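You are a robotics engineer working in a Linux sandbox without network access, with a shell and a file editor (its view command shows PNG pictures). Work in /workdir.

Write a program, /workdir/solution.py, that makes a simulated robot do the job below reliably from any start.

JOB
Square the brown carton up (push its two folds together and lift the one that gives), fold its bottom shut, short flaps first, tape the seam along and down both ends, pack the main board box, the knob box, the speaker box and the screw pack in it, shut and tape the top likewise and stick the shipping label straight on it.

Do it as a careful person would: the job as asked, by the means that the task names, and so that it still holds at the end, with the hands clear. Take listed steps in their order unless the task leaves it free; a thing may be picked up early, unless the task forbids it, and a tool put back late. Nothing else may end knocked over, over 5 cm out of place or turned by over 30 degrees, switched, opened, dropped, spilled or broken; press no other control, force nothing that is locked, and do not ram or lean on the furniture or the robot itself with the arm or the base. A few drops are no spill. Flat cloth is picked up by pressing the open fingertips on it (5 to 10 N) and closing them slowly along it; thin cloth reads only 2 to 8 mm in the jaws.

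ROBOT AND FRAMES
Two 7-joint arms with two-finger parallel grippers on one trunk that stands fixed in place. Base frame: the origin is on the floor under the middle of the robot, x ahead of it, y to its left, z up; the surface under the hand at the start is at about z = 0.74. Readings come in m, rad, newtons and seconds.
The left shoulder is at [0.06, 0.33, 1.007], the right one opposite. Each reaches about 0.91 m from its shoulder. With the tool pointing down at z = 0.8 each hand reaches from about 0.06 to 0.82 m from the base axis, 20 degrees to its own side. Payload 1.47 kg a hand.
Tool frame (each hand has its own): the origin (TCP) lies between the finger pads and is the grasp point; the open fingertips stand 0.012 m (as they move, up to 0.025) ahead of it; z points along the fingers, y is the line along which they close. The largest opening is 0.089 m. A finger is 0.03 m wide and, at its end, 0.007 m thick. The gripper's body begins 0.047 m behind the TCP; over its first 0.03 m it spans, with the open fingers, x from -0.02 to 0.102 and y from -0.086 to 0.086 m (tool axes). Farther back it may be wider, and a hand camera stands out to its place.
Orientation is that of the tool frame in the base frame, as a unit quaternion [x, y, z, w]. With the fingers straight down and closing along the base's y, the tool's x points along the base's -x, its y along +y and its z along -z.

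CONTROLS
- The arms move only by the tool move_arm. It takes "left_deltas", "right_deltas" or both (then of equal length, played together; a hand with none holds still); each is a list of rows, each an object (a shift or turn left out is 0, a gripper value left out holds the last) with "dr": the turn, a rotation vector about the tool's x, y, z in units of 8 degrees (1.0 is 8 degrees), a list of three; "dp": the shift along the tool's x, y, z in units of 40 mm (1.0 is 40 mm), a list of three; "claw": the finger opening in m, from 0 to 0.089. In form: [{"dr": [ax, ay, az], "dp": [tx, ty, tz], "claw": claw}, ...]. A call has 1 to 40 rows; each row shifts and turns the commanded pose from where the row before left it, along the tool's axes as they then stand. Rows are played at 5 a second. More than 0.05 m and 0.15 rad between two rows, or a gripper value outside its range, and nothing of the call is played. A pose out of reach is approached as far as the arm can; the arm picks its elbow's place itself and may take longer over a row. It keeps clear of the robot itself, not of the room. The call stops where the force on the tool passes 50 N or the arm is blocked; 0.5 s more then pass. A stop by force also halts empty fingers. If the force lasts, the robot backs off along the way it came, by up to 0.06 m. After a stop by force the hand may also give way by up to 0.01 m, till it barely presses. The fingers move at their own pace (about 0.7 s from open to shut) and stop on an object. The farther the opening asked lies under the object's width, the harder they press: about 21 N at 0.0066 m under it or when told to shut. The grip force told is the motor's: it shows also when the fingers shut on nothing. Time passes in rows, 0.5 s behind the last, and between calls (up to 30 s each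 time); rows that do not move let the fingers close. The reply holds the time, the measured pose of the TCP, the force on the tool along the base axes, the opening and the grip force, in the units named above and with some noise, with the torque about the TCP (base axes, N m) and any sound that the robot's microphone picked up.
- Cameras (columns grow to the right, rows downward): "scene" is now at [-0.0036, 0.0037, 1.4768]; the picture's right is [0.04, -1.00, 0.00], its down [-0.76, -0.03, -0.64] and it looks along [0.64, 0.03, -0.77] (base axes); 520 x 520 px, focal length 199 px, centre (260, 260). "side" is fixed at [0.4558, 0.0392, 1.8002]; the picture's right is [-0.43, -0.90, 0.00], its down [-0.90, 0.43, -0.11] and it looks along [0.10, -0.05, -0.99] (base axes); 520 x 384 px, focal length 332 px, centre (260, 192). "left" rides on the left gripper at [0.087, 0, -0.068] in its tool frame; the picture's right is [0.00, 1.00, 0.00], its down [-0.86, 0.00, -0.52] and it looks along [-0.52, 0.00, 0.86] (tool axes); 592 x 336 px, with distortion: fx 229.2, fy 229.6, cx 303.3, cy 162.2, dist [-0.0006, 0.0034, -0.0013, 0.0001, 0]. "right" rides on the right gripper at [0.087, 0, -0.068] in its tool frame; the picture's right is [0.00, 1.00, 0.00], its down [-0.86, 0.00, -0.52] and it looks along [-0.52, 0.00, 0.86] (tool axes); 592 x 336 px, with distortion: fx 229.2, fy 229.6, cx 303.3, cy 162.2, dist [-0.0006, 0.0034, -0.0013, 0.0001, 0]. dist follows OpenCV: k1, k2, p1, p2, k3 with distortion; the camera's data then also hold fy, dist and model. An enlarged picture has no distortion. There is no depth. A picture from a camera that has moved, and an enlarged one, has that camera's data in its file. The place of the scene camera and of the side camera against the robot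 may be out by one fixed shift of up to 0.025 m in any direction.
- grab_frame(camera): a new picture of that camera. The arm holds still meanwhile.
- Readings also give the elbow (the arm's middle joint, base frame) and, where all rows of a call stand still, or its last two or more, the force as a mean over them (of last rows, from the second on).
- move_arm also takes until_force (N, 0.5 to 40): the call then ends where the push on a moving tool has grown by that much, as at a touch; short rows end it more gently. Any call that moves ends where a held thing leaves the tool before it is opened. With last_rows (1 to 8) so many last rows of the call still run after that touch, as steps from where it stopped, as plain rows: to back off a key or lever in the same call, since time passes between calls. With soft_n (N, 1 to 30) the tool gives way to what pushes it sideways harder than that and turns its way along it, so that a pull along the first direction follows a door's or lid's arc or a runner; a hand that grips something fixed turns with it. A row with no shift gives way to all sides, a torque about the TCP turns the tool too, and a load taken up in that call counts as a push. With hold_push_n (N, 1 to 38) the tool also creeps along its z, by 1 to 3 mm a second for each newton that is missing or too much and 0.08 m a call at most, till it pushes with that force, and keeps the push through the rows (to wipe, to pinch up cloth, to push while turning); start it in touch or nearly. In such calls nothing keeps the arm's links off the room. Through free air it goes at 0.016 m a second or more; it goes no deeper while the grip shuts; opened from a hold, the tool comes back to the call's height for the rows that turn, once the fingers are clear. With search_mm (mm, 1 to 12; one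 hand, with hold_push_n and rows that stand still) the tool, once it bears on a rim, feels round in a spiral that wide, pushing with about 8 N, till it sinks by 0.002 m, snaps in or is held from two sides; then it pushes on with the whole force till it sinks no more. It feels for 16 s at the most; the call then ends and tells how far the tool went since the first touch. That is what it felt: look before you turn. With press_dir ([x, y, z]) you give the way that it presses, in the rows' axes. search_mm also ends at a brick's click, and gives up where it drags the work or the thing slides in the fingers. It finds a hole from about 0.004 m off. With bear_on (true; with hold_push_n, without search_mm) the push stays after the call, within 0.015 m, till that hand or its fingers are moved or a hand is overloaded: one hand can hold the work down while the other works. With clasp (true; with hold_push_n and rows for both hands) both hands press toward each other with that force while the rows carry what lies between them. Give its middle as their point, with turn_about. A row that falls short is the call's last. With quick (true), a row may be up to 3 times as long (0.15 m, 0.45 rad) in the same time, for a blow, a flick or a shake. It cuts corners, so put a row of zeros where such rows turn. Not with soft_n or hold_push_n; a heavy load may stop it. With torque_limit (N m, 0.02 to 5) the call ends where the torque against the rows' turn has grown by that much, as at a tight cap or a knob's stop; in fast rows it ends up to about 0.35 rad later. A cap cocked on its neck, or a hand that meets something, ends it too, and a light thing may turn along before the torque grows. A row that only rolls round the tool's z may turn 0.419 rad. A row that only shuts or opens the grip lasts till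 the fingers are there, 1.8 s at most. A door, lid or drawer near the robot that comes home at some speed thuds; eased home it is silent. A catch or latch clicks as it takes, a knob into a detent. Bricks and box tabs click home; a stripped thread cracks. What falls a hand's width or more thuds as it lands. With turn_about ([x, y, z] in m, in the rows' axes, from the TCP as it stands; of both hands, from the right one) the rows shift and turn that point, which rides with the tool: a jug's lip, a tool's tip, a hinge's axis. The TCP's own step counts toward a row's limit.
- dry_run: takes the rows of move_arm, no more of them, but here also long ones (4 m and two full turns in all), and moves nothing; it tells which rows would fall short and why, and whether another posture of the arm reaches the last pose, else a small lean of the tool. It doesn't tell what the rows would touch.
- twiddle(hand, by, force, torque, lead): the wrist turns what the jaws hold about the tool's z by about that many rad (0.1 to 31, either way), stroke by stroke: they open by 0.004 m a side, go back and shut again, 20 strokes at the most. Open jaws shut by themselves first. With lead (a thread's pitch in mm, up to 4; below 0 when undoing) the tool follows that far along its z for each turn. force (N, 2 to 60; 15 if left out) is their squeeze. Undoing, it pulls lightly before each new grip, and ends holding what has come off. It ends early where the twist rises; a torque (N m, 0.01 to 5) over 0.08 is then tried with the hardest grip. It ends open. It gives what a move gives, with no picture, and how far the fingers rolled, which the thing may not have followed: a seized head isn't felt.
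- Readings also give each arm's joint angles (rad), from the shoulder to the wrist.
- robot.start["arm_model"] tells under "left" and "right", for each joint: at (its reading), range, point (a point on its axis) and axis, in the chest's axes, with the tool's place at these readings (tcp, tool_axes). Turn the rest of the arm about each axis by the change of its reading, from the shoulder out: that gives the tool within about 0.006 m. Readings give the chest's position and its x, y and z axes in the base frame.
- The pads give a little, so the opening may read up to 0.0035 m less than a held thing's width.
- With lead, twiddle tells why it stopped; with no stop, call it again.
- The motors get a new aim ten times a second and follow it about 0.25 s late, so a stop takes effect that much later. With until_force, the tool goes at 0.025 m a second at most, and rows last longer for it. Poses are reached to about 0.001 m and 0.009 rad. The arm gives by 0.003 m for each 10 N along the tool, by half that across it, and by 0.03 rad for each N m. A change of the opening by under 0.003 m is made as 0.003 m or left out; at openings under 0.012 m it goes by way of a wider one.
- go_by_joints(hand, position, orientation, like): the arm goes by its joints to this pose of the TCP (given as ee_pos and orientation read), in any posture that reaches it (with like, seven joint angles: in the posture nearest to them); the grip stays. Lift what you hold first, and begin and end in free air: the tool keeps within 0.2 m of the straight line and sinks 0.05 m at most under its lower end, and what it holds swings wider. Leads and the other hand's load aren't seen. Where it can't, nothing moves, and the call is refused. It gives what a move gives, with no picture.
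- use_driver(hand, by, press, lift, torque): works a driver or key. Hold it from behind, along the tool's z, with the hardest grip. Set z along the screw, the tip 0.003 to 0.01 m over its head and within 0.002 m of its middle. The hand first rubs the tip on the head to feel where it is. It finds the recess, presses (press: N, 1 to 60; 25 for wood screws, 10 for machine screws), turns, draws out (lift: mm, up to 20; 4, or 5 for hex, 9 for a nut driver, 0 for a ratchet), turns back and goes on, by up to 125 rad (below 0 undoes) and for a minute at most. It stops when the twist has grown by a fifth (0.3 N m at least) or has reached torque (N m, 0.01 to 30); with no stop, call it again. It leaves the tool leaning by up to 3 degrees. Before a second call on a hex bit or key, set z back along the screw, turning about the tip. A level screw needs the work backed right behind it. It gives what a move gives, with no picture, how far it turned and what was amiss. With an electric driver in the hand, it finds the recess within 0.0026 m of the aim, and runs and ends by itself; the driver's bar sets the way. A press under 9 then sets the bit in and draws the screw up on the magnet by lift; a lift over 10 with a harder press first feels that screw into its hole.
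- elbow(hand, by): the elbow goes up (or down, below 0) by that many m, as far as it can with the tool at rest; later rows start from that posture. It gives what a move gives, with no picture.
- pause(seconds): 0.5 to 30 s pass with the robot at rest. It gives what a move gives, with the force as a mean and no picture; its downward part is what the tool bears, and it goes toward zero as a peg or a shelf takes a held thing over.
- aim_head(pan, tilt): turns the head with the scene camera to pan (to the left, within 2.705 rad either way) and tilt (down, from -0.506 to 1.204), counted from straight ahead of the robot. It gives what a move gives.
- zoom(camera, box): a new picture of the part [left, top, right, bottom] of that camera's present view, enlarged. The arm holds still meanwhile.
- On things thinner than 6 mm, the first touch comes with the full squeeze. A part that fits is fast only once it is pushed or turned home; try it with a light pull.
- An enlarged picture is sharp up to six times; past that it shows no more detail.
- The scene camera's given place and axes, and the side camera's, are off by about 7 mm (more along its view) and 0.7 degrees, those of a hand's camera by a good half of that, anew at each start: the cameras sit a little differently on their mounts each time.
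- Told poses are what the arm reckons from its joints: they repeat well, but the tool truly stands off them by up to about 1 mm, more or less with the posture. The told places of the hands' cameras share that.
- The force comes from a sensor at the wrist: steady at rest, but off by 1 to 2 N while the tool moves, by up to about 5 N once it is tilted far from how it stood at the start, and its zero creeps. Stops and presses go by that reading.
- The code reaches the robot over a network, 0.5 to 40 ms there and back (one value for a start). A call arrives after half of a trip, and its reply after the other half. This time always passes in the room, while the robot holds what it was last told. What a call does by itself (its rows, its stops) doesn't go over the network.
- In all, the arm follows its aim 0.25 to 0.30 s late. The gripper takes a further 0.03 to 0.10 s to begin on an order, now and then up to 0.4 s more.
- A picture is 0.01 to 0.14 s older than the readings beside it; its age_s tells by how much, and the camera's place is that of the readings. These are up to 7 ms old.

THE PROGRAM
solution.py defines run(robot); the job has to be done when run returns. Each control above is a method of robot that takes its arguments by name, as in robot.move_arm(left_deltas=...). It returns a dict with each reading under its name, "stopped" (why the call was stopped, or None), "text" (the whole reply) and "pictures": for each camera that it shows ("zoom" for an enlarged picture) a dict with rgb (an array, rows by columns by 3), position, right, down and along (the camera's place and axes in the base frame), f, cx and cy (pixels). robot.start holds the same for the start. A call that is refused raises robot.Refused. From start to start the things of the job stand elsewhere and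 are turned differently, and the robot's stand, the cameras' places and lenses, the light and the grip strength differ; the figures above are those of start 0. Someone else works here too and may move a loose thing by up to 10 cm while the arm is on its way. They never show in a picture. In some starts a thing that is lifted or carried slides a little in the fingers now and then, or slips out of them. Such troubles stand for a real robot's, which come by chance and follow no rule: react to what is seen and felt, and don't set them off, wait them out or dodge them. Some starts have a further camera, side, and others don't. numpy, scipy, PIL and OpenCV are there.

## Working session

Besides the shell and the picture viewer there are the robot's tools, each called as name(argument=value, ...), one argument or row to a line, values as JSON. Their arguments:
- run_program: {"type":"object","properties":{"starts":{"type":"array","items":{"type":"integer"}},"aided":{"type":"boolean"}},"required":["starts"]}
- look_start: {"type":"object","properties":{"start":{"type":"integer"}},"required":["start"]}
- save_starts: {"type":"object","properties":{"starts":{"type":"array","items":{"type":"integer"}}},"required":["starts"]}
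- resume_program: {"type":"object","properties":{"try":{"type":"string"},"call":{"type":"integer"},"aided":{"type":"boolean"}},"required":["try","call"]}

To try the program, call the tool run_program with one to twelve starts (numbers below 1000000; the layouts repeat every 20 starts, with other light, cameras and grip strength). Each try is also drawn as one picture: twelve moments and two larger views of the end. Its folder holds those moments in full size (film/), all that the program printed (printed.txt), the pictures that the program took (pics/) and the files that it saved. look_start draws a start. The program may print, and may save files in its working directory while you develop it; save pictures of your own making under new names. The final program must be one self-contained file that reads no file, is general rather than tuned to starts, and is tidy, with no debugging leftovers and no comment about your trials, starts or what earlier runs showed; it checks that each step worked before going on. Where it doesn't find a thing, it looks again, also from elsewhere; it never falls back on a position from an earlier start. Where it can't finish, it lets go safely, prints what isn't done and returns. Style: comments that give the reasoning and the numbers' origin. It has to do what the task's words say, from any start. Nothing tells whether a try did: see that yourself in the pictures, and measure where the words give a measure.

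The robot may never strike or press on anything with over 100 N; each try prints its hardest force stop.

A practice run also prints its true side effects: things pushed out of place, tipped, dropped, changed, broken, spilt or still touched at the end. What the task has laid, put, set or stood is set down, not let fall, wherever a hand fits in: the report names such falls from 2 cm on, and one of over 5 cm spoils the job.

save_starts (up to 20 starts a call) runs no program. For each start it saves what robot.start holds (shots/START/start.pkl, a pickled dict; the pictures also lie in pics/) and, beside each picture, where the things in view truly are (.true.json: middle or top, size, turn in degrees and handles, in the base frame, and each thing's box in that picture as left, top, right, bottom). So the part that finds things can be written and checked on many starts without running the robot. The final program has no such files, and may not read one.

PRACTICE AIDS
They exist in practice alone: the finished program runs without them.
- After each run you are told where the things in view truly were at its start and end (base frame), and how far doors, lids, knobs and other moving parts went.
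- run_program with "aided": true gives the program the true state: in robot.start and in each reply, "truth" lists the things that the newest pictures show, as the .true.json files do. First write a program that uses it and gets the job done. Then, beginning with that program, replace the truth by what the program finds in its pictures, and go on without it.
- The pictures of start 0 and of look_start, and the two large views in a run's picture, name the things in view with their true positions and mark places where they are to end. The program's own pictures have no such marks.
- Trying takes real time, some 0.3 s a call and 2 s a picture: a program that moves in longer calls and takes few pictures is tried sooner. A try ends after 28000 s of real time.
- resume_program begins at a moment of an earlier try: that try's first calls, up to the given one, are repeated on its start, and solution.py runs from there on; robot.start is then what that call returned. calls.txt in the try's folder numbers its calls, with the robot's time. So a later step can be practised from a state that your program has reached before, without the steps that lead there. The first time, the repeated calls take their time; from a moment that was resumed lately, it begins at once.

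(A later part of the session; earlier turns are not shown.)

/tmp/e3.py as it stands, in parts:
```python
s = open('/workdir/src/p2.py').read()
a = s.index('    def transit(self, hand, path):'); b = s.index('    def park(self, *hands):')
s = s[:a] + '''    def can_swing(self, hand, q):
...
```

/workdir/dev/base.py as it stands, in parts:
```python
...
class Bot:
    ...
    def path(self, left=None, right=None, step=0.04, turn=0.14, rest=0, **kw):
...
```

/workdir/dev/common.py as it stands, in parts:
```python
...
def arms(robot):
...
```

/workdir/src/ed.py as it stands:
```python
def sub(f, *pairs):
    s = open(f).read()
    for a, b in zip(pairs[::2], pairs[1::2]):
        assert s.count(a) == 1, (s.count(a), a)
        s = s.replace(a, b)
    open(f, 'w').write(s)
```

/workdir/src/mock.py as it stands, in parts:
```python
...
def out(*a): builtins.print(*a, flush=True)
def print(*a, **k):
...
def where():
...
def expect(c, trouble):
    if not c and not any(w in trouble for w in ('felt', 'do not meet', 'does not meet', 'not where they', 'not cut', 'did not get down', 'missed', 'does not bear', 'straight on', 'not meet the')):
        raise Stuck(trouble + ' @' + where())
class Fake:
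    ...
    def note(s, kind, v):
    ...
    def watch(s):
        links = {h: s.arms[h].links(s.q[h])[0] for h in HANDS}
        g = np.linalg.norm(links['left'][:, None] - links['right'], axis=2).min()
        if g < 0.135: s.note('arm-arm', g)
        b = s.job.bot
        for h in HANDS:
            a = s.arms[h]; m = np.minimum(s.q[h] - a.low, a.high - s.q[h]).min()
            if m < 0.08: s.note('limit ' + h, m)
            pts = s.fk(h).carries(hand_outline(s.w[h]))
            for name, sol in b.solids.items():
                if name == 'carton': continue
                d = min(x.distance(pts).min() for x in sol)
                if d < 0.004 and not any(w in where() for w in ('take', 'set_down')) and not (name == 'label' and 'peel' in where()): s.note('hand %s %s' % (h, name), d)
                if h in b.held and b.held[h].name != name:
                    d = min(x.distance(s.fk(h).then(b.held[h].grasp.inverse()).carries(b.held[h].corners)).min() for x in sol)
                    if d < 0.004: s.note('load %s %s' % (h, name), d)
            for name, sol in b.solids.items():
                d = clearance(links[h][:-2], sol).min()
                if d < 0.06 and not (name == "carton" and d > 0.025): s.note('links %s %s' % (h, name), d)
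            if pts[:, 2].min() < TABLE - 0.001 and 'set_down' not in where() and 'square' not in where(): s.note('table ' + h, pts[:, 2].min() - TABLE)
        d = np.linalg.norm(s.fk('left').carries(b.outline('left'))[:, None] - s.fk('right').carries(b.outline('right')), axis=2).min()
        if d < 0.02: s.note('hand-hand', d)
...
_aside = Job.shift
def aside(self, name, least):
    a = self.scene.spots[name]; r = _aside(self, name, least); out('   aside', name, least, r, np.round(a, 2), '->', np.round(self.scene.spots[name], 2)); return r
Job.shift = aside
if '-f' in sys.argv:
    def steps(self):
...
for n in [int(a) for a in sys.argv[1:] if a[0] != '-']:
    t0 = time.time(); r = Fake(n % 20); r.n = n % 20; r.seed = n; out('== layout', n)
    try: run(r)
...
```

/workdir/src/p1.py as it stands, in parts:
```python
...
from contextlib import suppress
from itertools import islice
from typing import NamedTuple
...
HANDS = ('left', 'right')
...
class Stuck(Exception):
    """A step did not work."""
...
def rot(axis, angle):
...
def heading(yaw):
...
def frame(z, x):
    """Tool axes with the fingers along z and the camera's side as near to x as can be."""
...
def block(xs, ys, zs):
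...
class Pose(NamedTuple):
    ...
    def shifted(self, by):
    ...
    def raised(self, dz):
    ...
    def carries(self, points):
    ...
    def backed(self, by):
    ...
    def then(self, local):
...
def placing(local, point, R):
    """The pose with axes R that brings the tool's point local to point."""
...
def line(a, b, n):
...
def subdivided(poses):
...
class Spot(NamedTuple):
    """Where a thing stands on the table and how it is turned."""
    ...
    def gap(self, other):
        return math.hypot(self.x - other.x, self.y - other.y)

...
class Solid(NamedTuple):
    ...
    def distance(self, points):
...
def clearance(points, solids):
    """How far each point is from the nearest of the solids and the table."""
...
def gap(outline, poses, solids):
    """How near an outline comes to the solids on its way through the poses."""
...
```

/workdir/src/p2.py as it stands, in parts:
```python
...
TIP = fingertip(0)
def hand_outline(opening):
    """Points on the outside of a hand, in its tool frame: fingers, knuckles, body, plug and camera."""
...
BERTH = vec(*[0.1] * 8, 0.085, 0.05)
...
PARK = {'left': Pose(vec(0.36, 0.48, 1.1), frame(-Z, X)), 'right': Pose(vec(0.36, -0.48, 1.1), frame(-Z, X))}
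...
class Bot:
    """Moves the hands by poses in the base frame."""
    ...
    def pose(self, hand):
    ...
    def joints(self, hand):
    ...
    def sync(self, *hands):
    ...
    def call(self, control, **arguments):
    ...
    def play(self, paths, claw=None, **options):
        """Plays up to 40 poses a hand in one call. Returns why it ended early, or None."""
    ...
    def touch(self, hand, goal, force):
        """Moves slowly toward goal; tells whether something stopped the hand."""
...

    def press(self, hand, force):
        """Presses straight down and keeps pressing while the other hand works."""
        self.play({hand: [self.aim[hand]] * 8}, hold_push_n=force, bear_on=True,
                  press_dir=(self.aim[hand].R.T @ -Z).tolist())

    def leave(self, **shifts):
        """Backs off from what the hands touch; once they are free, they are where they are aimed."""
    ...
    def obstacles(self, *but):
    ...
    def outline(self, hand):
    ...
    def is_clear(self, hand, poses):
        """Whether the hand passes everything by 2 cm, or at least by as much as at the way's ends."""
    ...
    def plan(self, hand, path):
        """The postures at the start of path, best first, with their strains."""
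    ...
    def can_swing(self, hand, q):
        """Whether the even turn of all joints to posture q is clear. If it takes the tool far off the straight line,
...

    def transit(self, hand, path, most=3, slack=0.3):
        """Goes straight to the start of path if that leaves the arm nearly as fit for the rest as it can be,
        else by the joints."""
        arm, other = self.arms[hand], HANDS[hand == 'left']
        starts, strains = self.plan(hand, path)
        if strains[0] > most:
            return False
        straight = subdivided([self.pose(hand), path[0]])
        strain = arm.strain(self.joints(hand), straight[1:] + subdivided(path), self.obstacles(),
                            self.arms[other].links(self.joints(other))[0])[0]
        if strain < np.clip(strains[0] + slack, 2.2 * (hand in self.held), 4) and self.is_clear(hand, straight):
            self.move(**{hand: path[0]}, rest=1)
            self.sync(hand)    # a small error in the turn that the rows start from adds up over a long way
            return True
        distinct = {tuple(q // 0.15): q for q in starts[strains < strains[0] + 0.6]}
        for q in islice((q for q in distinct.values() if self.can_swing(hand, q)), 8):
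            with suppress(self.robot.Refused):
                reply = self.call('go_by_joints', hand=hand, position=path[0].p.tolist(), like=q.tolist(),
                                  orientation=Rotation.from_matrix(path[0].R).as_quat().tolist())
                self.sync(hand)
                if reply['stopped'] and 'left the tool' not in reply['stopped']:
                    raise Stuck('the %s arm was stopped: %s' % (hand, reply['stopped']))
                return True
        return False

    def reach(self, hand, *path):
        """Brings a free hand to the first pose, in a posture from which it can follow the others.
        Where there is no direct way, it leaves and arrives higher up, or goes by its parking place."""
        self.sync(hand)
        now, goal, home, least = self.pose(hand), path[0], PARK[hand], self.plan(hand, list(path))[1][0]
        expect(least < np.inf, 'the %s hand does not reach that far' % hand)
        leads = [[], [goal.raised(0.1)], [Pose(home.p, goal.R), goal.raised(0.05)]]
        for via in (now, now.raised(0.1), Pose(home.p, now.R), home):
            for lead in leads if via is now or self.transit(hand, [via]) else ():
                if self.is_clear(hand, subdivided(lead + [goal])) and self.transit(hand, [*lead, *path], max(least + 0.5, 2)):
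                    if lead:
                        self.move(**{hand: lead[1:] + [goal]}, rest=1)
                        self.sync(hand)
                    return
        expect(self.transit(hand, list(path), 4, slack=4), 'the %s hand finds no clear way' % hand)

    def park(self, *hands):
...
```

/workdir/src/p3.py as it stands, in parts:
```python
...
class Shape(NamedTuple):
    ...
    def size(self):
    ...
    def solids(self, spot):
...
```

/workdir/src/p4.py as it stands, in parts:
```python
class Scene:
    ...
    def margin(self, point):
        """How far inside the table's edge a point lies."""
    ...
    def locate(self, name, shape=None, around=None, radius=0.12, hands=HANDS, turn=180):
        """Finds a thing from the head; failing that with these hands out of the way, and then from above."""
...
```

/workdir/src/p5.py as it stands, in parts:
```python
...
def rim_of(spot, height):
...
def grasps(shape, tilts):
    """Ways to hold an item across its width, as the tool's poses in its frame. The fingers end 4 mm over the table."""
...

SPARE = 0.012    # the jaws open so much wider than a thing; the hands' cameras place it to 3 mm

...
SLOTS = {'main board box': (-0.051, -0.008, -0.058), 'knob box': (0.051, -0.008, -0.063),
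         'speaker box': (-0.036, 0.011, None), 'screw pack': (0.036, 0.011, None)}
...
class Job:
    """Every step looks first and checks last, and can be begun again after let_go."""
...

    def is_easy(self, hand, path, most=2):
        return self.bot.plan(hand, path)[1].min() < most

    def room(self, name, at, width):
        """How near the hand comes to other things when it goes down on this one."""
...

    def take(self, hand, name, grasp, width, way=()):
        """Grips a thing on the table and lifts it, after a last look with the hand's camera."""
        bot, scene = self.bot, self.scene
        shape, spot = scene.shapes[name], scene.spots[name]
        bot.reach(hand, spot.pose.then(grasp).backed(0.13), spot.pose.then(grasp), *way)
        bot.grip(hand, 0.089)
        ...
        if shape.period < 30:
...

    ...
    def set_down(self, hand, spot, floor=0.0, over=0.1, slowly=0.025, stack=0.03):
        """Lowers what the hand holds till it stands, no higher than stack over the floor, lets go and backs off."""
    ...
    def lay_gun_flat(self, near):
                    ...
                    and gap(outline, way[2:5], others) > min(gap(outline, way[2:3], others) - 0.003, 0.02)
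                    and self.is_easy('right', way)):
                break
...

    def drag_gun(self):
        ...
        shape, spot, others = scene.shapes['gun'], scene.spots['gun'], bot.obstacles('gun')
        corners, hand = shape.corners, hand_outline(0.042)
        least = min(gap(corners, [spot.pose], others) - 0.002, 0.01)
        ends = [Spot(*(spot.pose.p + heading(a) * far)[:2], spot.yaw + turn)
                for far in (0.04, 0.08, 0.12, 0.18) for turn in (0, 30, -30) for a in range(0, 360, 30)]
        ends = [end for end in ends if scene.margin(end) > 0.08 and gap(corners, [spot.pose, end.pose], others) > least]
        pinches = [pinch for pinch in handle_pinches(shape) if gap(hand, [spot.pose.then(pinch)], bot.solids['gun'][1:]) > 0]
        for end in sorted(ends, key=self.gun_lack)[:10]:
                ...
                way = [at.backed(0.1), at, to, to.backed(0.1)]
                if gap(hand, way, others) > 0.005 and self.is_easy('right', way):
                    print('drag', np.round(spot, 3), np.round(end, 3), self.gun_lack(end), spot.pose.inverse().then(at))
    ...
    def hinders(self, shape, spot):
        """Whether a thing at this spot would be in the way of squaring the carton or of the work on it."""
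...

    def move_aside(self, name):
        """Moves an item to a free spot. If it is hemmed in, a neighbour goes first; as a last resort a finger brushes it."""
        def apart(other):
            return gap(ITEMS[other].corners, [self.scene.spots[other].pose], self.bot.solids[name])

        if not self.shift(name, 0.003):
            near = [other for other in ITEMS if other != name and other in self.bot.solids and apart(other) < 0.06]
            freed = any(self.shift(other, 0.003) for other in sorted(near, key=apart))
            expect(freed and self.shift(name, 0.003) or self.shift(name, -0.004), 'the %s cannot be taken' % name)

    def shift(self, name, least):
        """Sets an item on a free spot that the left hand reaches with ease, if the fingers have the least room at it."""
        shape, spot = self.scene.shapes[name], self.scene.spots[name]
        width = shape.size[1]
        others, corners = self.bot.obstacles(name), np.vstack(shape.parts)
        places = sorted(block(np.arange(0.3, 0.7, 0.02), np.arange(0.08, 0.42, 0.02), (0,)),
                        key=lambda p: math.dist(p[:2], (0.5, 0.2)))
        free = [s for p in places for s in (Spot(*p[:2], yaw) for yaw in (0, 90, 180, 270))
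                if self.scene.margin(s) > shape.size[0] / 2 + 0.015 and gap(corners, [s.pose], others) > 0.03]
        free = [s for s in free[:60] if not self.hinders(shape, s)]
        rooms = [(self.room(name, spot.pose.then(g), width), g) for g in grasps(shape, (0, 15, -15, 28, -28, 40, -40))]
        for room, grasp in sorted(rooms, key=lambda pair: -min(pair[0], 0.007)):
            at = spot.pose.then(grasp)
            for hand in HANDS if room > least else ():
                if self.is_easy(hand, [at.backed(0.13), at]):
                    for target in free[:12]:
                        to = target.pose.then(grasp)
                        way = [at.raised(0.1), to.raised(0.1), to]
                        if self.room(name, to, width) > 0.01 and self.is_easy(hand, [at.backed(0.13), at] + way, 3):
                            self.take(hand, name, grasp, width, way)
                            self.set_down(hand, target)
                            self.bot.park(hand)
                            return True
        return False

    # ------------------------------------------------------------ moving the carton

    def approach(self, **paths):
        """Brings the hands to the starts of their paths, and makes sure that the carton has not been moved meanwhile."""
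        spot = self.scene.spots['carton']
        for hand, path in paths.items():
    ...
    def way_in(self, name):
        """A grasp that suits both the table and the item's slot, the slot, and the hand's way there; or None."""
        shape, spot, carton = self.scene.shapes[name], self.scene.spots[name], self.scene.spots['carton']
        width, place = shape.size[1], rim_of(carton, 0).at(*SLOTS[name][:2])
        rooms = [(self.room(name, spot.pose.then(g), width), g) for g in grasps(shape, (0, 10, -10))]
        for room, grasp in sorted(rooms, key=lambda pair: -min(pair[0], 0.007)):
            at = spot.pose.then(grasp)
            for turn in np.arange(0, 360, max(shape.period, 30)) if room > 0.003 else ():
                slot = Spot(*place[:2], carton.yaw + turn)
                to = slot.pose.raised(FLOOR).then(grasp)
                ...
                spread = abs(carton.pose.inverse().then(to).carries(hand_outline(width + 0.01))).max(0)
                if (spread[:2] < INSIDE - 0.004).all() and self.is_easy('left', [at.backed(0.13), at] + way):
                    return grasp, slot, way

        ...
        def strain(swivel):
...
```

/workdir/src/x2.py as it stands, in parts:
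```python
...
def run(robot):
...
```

```bash
cd /workdir/src; cat > dbg.py <<'E'
import sys
seeds = [a for a in sys.argv[1:] if a[0] != '-']; sys.argv = [a for a in sys.argv if a not in seeds]
exec(open('mock.py').read())
_r = Bot.reach
def reach(self, hand, *path):
    try: _r(self, hand, *path)
    except Stuck as e:
        g = path[0]; st, sr = self.plan(hand, list(path))
        out('NO WAY', hand, 'goal', g.p, 'z', g.R[:, 2], 'x', g.R[:, 0], 'strain', sr[:3], 'q', st[0], 'now', self.joints(hand)[0], self.pose(hand).p)
        pts = g.carries(self.outline(hand)); out('  gaps', {k: round(min(s.distance(pts).min() for s in v), 3) for k, v in self.solids.items()})
        other = HANDS[hand == 'left']; arm = self.arms[hand]
        straight = subdivided([self.pose(hand), g]); out('  straight', self.is_clear(hand, straight), arm.strain(self.joints(hand), straight[1:] + subdivided(list(path)), self.obstacles(), self.arms[other].links(self.joints(other))[0]))
        links = arm.links(st[:1]); out('  link room', (clearance(links[:, :-2], self.obstacles()) / BERTH).round(2), 'swing', [self.can_swing(hand, q) for q in st[:6]])
        out('  lead', self.plan(hand, [g.raised(0.1), *path])[1][:2], self.plan(hand, [Pose(PARK[hand].p, g.R), g.raised(.05), *path])[1][:2])
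        raise KeyError
Bot.reach = reach
_m = Bot.move
def move(self, **k):
    try: _m(self, **k)
    except Stuck as e: out('MOVE', e, where(), {h: (v if isinstance(v, Pose) else v[-1]).p for h, v in k.items() if h in HANDS}, self.joints('left'), self.pose('left').p); raise KeyError
Bot.move = move
for n in map(int, seeds):
    r = Fake(n % 20); r.n = n % 20; r.seed = n; out('== layout', n)
    try: run(r)
    except KeyError: pass
E
export OMP_NUM_THREADS=1; (python3 dbg.py -g -r -p 127 132 110 > /tmp/ma.txt 2>&1 &); python3 dbg.py -g -r -p 139 116 > /tmp/mb.txt 2>&1; sleep 20; cat /tmp/ma.txt /tmp/mb.txt | cut -c1-330
```

```text
== layout 127
   e=0.21 ca(0.36 -0.14 90) gu(0.46 -0.57 24) sh(0.50 0.12 -4) ma(0.32 0.11 -148) kn(0.45 0.33 149) sp(0.38 0.20 20) sc(0.47 0.23 -169)
NO WAY left goal [ 0.264 -0.176  0.98 ] z [ 0.515 -0.001 -0.857] x [ 0.857 -0.002  0.515] strain [0.547 1.256 1.263] q [ 0.256  1.074  1.76   1.817 -1.521  1.886  2.042] now [-0.104 -0.497 -0.264  2.108 -0.125  1.516 -0.331] [0.36 0.48 1.1 ]
  gaps {'carton': np.float64(0.208), 'gun': np.float64(0.357), 'label': np.float64(0.302), 'leaflet': np.float64(0.517), 'main board box': np.float64(0.272), 'knob box': np.float64(0.499), 'speaker box': np.float64(0.434), 'screw pack': np.float64(0.419)}
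  straight True [5.185]
  link room [[3.16 3.48 3.73 3.78 3.95 4.12 4.3  4.46 5.41 8.17]] swing [np.False_, np.True_, np.True_, np.True_, np.True_, np.True_]
  lead [0.85  1.654] [2.208 2.207]
== layout 132
   e=0.23 ca(0.43 -0.05 104) gu(0.48 -0.53 29) sh(0.58 0.19 -6) ma(0.44 0.19 -21) kn(0.35 0.29 -1) sp(0.51 0.32 83) sc(0.37 0.13 -136)
NO WAY left goal [0.372 0.132 0.897] z [ 0.  0. -1.] x [-0.722 -0.692  0.   ] strain [1.142 1.688 1.907] q [ 1.534  0.535 -1.285  1.987 -2.55  -1.071  0.746] now [-2.283  0.873  2.354  2.062 -0.584  1.745  0.171] [0.36 0.48 1.1 ]
  gaps {'carton': np.float64(0.133), 'gun': np.float64(0.498), 'label': np.float64(0.132), 'leaflet': np.float64(0.371), 'main board box': np.float64(0.124), 'knob box': np.float64(0.147), 'speaker box': np.float64(0.157), 'screw pack': np.float64(0.116)}
  straight True [11.52]
  link room [[3.55 4.43 5.19 5.11 4.84 4.45 4.15 3.77 3.97 6.04]] swing [np.False_, np.False_, np.False_, np.False_, np.False_, np.False_]
  lead [1.23  1.359] [5.436 9.485]
== layout 110
   e=0.41 ca(0.61 -0.12 88) gu(0.69 -0.62 19) sh(0.69 0.11 2) ma(0.57 0.09 77) kn(0.50 0.26 124) sp(0.67 0.23 163) sc(0.62 0.34 -170)
MOVE a move ended early: left hand out of reach @make_room:426/move_aside:438/shift:463/set_down:244 make_room:426/move_aside:438/shift:463/set_down:244 {'left': array([0.435, 0.16 , 0.848])} [[-0.978 -0.104  1.32   2.669 -1.05   0.077 -1.745]] [0.447 0.16  0.826]
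== layout 139
   e=0.30 ca(0.42 -0.09 87) gu(0.57 -0.54 -8) sh(0.66 0.09 -2) ma(0.45 0.18 17) kn(0.38 0.30 113) sp(0.46 0.27 -164) sc(0.56 0.22 -120)
NO WAY left goal [0.409 0.338 0.897] z [ 0.  0. -1.] x [-0.855  0.518  0.   ] strain [1.415 1.545 3.151] q [-1.628  1.369  1.958  2.46  -1.143  1.648 -2.799] now [ 1.126 -1.094 -0.803  2.03  -0.75   1.928  0.367] [0.36 0.48 1.1 ]
  gaps {'carton': np.float64(0.267), 'gun': np.float64(0.747), 'label': np.float64(0.271), 'leaflet': np.float64(0.543), 'knob box': np.float64(0.121), 'speaker box': np.float64(0.122), 'screw pack': np.float64(0.19)}
  straight True [27.511]
  link room [[2.88 3.08 3.26 3.45 3.57 3.69 3.8  3.78 4.44 6.55]] swing [np.False_, np.False_, np.False_, np.False_, np.True_, np.True_]
  lead [1.259 3.2  ] [3.817 3.84 ]
== layout 116
   e=0.24 ca(0.46 -0.03 95) gu(0.49 -0.54 12) sh(0.53 0.22 27) ma(0.43 0.31 -145) kn(0.34 0.23 179) sp(0.69 0.17 173) sc(0.68 -0.00 16)
   aside screw pack 0.003 True [ 0.68 -0.   15.77] -> [0.38 0.14 0.  ]
MOVE a move ended early: left hand out of reach @pack:861/move_aside:438/shift:463/set_down:244 pack:861/move_aside:438/shift:463/set_down:244 {'left': array([0.625, 0.08 , 0.848])} [[ 0.388  1.232 -0.205  0.445  0.343  1.937  0.322]] [0.612 0.088 0.846]
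```

```bash
cd /workdir/src; python3 - <<'E'
import ed
s = open('p2.py').read()
a, b = s.index('    def transit('), s.index('    def reach(')
s = s[:a] + '''    def routes(self, hand, path, most, slack=0.3):
        """Ways to the start of path that leave the arm fit for the rest: None to go straight, or a posture to swing to."""
        arm, other = self.arms[hand], HANDS[hand == 'left']
        starts, strains = self.plan(hand, path)
        if strains[0] > most:
            return
        straight = subdivided([self.pose(hand), path[0]])
        strain = arm.strain(self.joints(hand), straight[1:] + subdivided(path), self.obstacles(),
                            self.arms[other].links(self.joints(other))[0])[0]
        if strain < np.clip(strains[0] + slack, 2.2 * (hand in self.held), 4) and self.is_clear(hand, straight):
            yield None
        distinct = {tuple(q // 0.15): q for q in starts[strains < strains[0] + slack + 0.3]}
        yield from islice((q for q in distinct.values() if self.can_swing(hand, q)), 8)

    def is_easy(self, hand, path, most=2):
        """Whether the hand can get to the start of path from where it is, and follow it."""
        return self.plan(hand, path)[1].min() < most and any(
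            True for lead in ([], [path[0].raised(0.1)]) for _ in self.routes(hand, lead + path, most))

    def transit(self, hand, path, most=3, slack=0.3):
        for q in self.routes(hand, path, most, slack):
            if q is None:
                self.move(**{hand: path[0]}, rest=1)
                self.sync(hand)    # a small error in the turn that the rows start from adds up over a long way
                return True
            with suppress(self.robot.Refused):
                reply = self.call('go_by_joints', hand=hand, position=path[0].p.tolist(), like=q.tolist(),
                                  orientation=Rotation.from_matrix(path[0].R).as_quat().tolist())
                self.sync(hand)
                if reply['stopped'] and 'left the tool' not in reply['stopped']:
                    raise Stuck('the %s arm was stopped: %s' % (hand, reply['stopped']))
                return True
        return False

''' + s[b:]
s = s.replace("""        expect(self.transit(hand, list(path), 4, slack=4), 'the %s hand finds no clear way' % hand)
""", """        expect(self.transit(hand, list(path), 4, slack=1.5), 'the %s hand finds no clear way' % hand)
""")
open('p2.py', 'w').write(s)

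s = open('p5.py').read()
a, b = s.index('    def move_aside('), s.index('    # ------------------------------------------------------------ moving the carton')
s = s[:a] + '''    def move_aside(self, name):
        """Moves an item to a free spot. If it is hemmed in or far away, it is first drawn out."""
        for _ in range(3):
            if self.shift(name):
                return
            self.draw_out(name)
        raise Stuck('the %s cannot be taken' % name)

    def shift(self, name):
        """Sets an item on a free spot that the left hand reaches with ease, if there is a way to take it."""
        bot, shape, spot = self.bot, self.scene.shapes[name], self.scene.spots[name]
        width, others = shape.size[1], bot.obstacles(name)
        places = sorted(block(np.arange(0.3, 0.7, 0.02), np.arange(0.08, 0.42, 0.02), (0,)), key=HANDY.gap)
        free = [s for p in places for s in (Spot(*p[:2], yaw) for yaw in (0, 90, 180, 270))
                if self.scene.margin(s) > shape.size[0] / 2 + 0.015 and gap(shape.corners, [s.pose], others) > 0.03]
        free = [s for s in free[:60] if not self.hinders(shape, s)]
        for grasp, at in self.roomy_grasps(name, (0, 15, -15, 28, -28, 40, -40)):
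            for hand in (hand for hand in HANDS if bot.is_easy(hand, [at.backed(0.13), at])):
                for target, to in ((target, target.pose.then(grasp)) for target in free[:12]):
                    way = [at.raised(0.1), to.raised(0.1), to, to.backed(0.1)]
                    if self.room(name, to, width) > 0.01 and bot.is_easy(hand, [at.backed(0.13), at] + way, 3):
                        self.take(hand, name, grasp, width, way)
                        self.set_down(hand, target)
                        bot.park(hand)
                        return True
        return False

    def draw_out(self, name):
        """Presses closed fingers on an item's top, and slides it to where it has more room and is nearer."""
        bot, scene = self.bot, self.scene
        shape, spot, others = scene.shapes[name], scene.spots[name], bot.obstacles(name)
        top = spot.pose.carries(Z * shape.size[2])
        for end in sorted(self.slides(name, (0.04, 0.07, 0.1), (0,), 0.04),
                          key=lambda end: HANDY.gap(end) - 10 * min(gap(shape.corners, [end.pose], others), 0.05))[:8]:
            by = end.pose.p - spot.pose.p
            for lean, camera, hand in product((0, 20, 40), range(0, 360, 90), HANDS):
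                at = placing((0, 0, TIP), top, rot(np.cross(Z, by), lean) @ frame(-Z, heading(camera)))
                way = [at.backed(0.1), at, at.shifted(by), at.shifted(by).raised(0.1)]
                if gap(hand_outline(0), way, others) > 0.005 and bot.is_easy(hand, way):
                    bot.reach(hand, *way)
                    bot.move(**{hand: at.backed(0.02)}, step=0.02, claw=0, rest=3)
                    if bot.touch(hand, at.raised(-0.012), 3):
                        bot.press(hand, 5, by)
                    bot.leave(**{hand: Z * 0.1})
                    bot.park(hand)
                    return scene.locate(name)
        raise Stuck('the %s cannot be got at' % name)

''' + s[b:]
open('p5.py', 'w').write(s)
ed.sub('p5.py', """    def is_easy(self, hand, path, most=2):
        return self.bot.plan(hand, path)[1].min() < most

""", "",
"""    def take(self, hand, name, grasp, width, way=()):""", '''    def roomy_grasps(self, name, tilts):
        """The grasps of an item that leave the fingers 3 mm or more, the tight ones last; each with the hand's pose."""
        shape, pose = self.scene.shapes[name], self.scene.spots[name].pose
        rooms = [(self.room(name, pose.then(grasp), shape.size[1]), grasp) for grasp in grasps(shape, tilts)]
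        return [(grasp, pose.then(grasp)) for room, grasp in sorted(rooms, key=lambda pair: -min(pair[0], 0.007)) if room > 0.003]

    def slides(self, name, distances, turns, margin):
        """The spots on the table that a thing can be slid to without meeting another."""
        corners, spot, others = self.scene.shapes[name].corners, self.scene.spots[name], self.bot.obstacles(name)
        least = min(gap(corners, [spot.pose], others) - 0.002, 0.01)
        ends = [Spot(*(spot.pose.p + heading(way) * far)[:2], spot.yaw + turn)
                for far, turn, way in product(distances, turns, range(0, 360, 30))]
        return [end for end in ends if self.scene.margin(end) > margin and gap(corners, [spot.pose, end.pose], others) > least]

    def take(self, hand, name, grasp, width, way=()):''',
"""        corners, hand = shape.corners, hand_outline(0.042)
        least = min(gap(corners, [spot.pose], others) - 0.002, 0.01)
        ends = [Spot(*(spot.pose.p + heading(a) * far)[:2], spot.yaw + turn)
                for far in (0.04, 0.08, 0.12, 0.18) for turn in (0, 30, -30) for a in range(0, 360, 30)]
        ends = [end for end in ends if scene.margin(end) > 0.08 and gap(corners, [spot.pose, end.pose], others) > least]
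""", """        hand, ends = hand_outline(0.042), self.slides('gun', (0.04, 0.08, 0.12, 0.18), (0, 30, -30), 0.08)
""",
"and self.is_easy('right', way)):", "and bot.is_easy('right', way)):",
"and self.is_easy('right', way):", "and bot.is_easy('right', way):",
"""        shape, spot, carton = self.scene.shapes[name], self.scene.spots[name], self.scene.spots['carton']
        width, place = shape.size[1], rim_of(carton, 0).at(*SLOTS[name][:2])
        rooms = [(self.room(name, spot.pose.then(g), width), g) for g in grasps(shape, (0, 10, -10))]
        for room, grasp in sorted(rooms, key=lambda pair: -min(pair[0], 0.007)):
            at = spot.pose.then(grasp)
            for turn in np.arange(0, 360, max(shape.period, 30)) if room > 0.003 else ():
""", """        shape, carton = self.scene.shapes[name], self.scene.spots['carton']
        width, place = shape.size[1], rim_of(carton, 0).at(*SLOTS[name][:2])
        for grasp, at in self.roomy_grasps(name, (0, 10, -10)):
            for turn in np.arange(0, 360, max(shape.period, 30)):
""", "self.is_easy('left', [at.backed(0.13), at] + way):\n                    return grasp", "self.bot.is_easy('left', [at.backed(0.13), at] + way):\n                    return grasp",
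"SPARE = 0.012 ", "HANDY = Spot(0.5, 0.2, 0)    # here the left hand takes things most easily\nSPARE = 0.012 ")
ed.sub('p1.py', "from itertools import islice", "from itertools import islice, product",
 "return math.hypot(self.x - other.x, self.y - other.y)", "return math.dist(self[:2], other[:2])")
ed.sub('p2.py', '''    def press(self, hand, force):
        """Presses straight down and keeps pressing while the other hand works."""
        self.play({hand: [self.aim[hand]] * 8}, hold_push_n=force, bear_on=True,
                  press_dir=(self.aim[hand].R.T @ -Z).tolist())
''', '''    def press(self, hand, force, slide=0 * X):
        """Presses straight down, slides along if told to, and keeps pressing while the other hand works."""
        start = self.aim[hand]
        self.play({hand: [start] * 8 + line(start, start.shifted(slide), int(np.linalg.norm(slide) / 0.005))},
                  hold_push_n=force, bear_on=True, press_dir=(start.R.T @ -Z).tolist())
''')
s = open('mock.py').read()
s = s.replace("def aside(self, name, least):", "def aside(self, name, least=0.003):").replace("r = _aside(self, name, least)", "r = _aside(self, name)")
s = s.replace("if '-f' in sys.argv:", """_draw, _press = Job.draw_out, Bot.press
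def press(self, hand, force, slide=0 * X):
    _press(self, hand, force, slide)
    if slide.any():
        job = self.robot.job; name = sys._getframe(1).f_locals['name']; s = job.scene.spots[name]
        job.scene.note(name, job.scene.shapes[name], Spot(s.x + slide[0], s.y + slide[1], s.yaw)); out('   drawn', name, hand, slide, sys._getframe(1).f_locals['lean'])
Bot.press = press
if '-f' in sys.argv:""", 1).replace("for w in ('take', 'set_down'))", "for w in ('take', 'set_down', 'draw_out'))")
open('mock.py', 'w').write(s)
E
sed -n 60,82p mock.py | cut -c1-240; python3 -c "
import numpy as np; print(np.arange(1,1)/0)"
```

```text
    def move_arm(s, until_force=None, hold_push_n=None, bear_on=None, press_dir=None, **D):
        D = {k[:-7]: v for k, v in D.items()}
        assert len({len(v) for v in D.values()}) == 1 and 1 <= len(next(iter(D.values()))) <= 40
        for i in range(len(next(iter(D.values())))):
            for h, rows in D.items():
                r = rows[i]; dp = np.array(r['dp']) * 0.04; dr = np.array(r['dr']) * math.radians(8)
                assert np.linalg.norm(dp) <= 0.05 and np.linalg.norm(dr) <= 0.15, (dp, dr)
                s.cmd[h] = s.cmd[h].then(Pose(dp, Rotation.from_rotvec(dr).as_matrix()))
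                if 'claw' in r:
                    assert 0 <= r['claw'] <= 0.089
                    s.w[h] = r['claw']
                    fr = sys._getframe()
                    while fr and fr.f_code.co_name != 'take': fr = fr.f_back
                    if fr and r['claw'] == 0: s.w[h] = fr.f_locals['width']
                    elif r['claw'] == 0 and 'turn_gun_over' in where(): s.w[h] = HANDLE
                    elif r['claw'] == 0 and 'peel_label' in where(): s.w[h] = PAPER_THIN
                for _ in range(4):
                    s.q[h], e, _ = s.arms[h].step(s.q[h], s.cmd[h]); s.q[h] = np.clip(s.q[h], s.arms[h].low, s.arms[h].high)
                if e[0] > 0.004:
                    s.cmd[h] = s.fk(h); return s.reply(h + ' hand out of reach @' + where())
            s.t += 0.2; s.watch()
        s.t += 0.5
        return s.reply('heard: snap')
[]
```

```bash
cd /workdir/src; export OMP_NUM_THREADS=1; (python3 mock.py -g -r -p 104 127 132 139 110 > /tmp/ma.txt 2>&1; python3 mock.py -r -p 34 >> /tmp/ma.txt 2>&1 ) & python3 mock.py -g -r -p 116 111 126 > /tmp/mb.txt 2>&1; python3 mock.py -r -p 13 14 >> /tmp/mb.txt 2>&1; wait; cat /tmp/ma.txt /tmp/mb.txt | grep -v "hand-hand\|The carton is\|e=0" | cut -c1-170
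```

```text
== layout 104
   aside main board box 0.003 True [ 0.53  0.09 71.26] -> [ 0.5   0.24 90.  ]
   aside knob box 0.003 False [   0.59    0.23 -111.51] -> [   0.59    0.23 -111.51]
   aside knob box 0.003 False [   0.59    0.23 -111.51] -> [   0.59    0.23 -111.51]
   aside knob box 0.003 False [   0.59    0.23 -111.51] -> [   0.59    0.23 -111.51]
   Trouble trying to pack knob box: the knob box cannot be taken
   aside knob box 0.003 False [   0.59    0.23 -111.51] -> [   0.59    0.23 -111.51]
   aside knob box 0.003 False [   0.59    0.23 -111.51] -> [   0.59    0.23 -111.51]
   aside knob box 0.003 False [   0.59    0.23 -111.51] -> [   0.59    0.23 -111.51]
   Trouble trying to pack knob box: the knob box cannot be taken
   Not done: pack knob box; pack speaker box; pack screw pack
   sim 230 s, 111 calls, 9 jumps, 0 spins, cpu 52
== layout 127
   sim 231 s, 100 calls, 12 jumps, 2 spins, cpu 39
== layout 132
   aside screw pack 0.003 True [   0.37    0.13 -136.19] -> [  0.52   0.3  270.  ]
   links left carton 0.024 pack:889/set_down:243
   sim 242 s, 106 calls, 9 jumps, 0 spins, cpu 52
== layout 139
   sim 222 s, 94 calls, 11 jumps, 0 spins, cpu 32
== layout 110
   aside main board box 0.003 True [ 0.57  0.09 76.61] -> [0.5  0.16 0.  ]
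   sim 241 s, 106 calls, 11 jumps, 0 spins, cpu 42
== layout 34
   aside screw pack 0.003 True [ 0.54 -0.04 -7.09] -> [0.48 0.16 0.  ]
   aside knob box 0.003 True [  0.79   0.14 234.  ] -> [0.5 0.3 0. ]
   sim 300 s, 135 calls, 9 jumps, 0 spins, cpu 65
== layout 116
   aside screw pack 0.003 True [ 0.68 -0.   15.77] -> [0.38 0.14 0.  ]
   aside main board box 0.003 False [   0.43    0.31 -145.47] -> [   0.43    0.31 -145.47]
   aside main board box 0.003 False [   0.43    0.31 -145.47] -> [   0.43    0.31 -145.47]
   aside main board box 0.003 False [   0.43    0.31 -145.47] -> [   0.43    0.31 -145.47]
   Trouble trying to pack main board box: the main board box cannot be taken
   aside main board box 0.003 False [   0.43    0.31 -145.47] -> [   0.43    0.31 -145.47]
   aside main board box 0.003 False [   0.43    0.31 -145.47] -> [   0.43    0.31 -145.47]
   aside main board box 0.003 False [   0.43    0.31 -145.47] -> [   0.43    0.31 -145.47]
   Trouble trying to pack main board box: the main board box cannot be taken
   Not done: pack main board box; pack knob box; pack speaker box; pack screw pack
   sim 177 s, 87 calls, 6 jumps, 0 spins, cpu 93
== layout 111
   aside knob box 0.003 False [ 0.42  0.27 22.28] -> [ 0.42  0.27 22.28]
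   aside knob box 0.003 False [ 0.42  0.27 22.28] -> [ 0.42  0.27 22.28]
   aside knob box 0.003 False [ 0.42  0.27 22.28] -> [ 0.42  0.27 22.28]
   Trouble trying to pack knob box: the knob box cannot be taken
   aside knob box 0.003 False [ 0.42  0.27 22.28] -> [ 0.42  0.27 22.28]
   aside knob box 0.003 False [ 0.42  0.27 22.28] -> [ 0.42  0.27 22.28]
   aside knob box 0.003 False [ 0.42  0.27 22.28] -> [ 0.42  0.27 22.28]
   Trouble trying to pack knob box: the knob box cannot be taken
   Not done: pack knob box; pack speaker box; pack screw pack
   sim 213 s, 102 calls, 7 jumps, 2 spins, cpu 44
== layout 126
   aside main board box 0.003 False [ 0.37  0.16 75.06] -> [ 0.37  0.16 75.06]
   aside main board box 0.003 False [ 0.37  0.16 75.06] -> [ 0.37  0.16 75.06]
   aside main board box 0.003 False [ 0.37  0.16 75.06] -> [ 0.37  0.16 75.06]
   Trouble trying to pack main board box: the main board box cannot be taken
   aside main board box 0.003 False [ 0.37  0.16 75.06] -> [ 0.37  0.16 75.06]
   aside main board box 0.003 False [ 0.37  0.16 75.06] -> [ 0.37  0.16 75.06]
   aside main board box 0.003 False [ 0.37  0.16 75.06] -> [ 0.37  0.16 75.06]
   Trouble trying to pack main board box: the main board box cannot be taken
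   Not done: pack main board box; pack knob box; pack speaker box; pack screw pack
   sim 165 s, 78 calls, 7 jumps, 2 spins, cpu 35
== layout 13
   aside speaker box 0.003 False [  0.42   0.11 136.  ] -> [  0.42   0.11 136.  ]
   aside speaker box 0.003 False [  0.42   0.11 136.  ] -> [  0.42   0.11 136.  ]
   aside speaker box 0.003 False [  0.42   0.11 136.  ] -> [  0.42   0.11 136.  ]
   Trouble trying to pack speaker box: the speaker box cannot be taken
   aside speaker box 0.003 False [  0.42   0.11 136.  ] -> [  0.42   0.11 136.  ]
   aside speaker box 0.003 False [  0.42   0.11 136.  ] -> [  0.42   0.11 136.  ]
   aside speaker box 0.003 False [  0.42   0.11 136.  ] -> [  0.42   0.11 136.  ]
   Trouble trying to pack speaker box: the speaker box cannot be taken
   Not done: pack speaker box; pack screw pack
   sim 267 s, 123 calls, 14 jumps, 0 spins, cpu 39
== layout 14
   aside main board box 0.003 True [  0.5    0.06 210.31] -> [0.52 0.12 0.  ]
   aside screw pack 0.003 True [  0.64  -0.03 -40.  ] -> [0.48 0.24 0.  ]
   aside knob box 0.003 True [  0.79   0.14 234.  ] -> [ 0.5   0.12 90.  ]
   sim 333 s, 148 calls, 10 jumps, 0 spins, cpu 82
```

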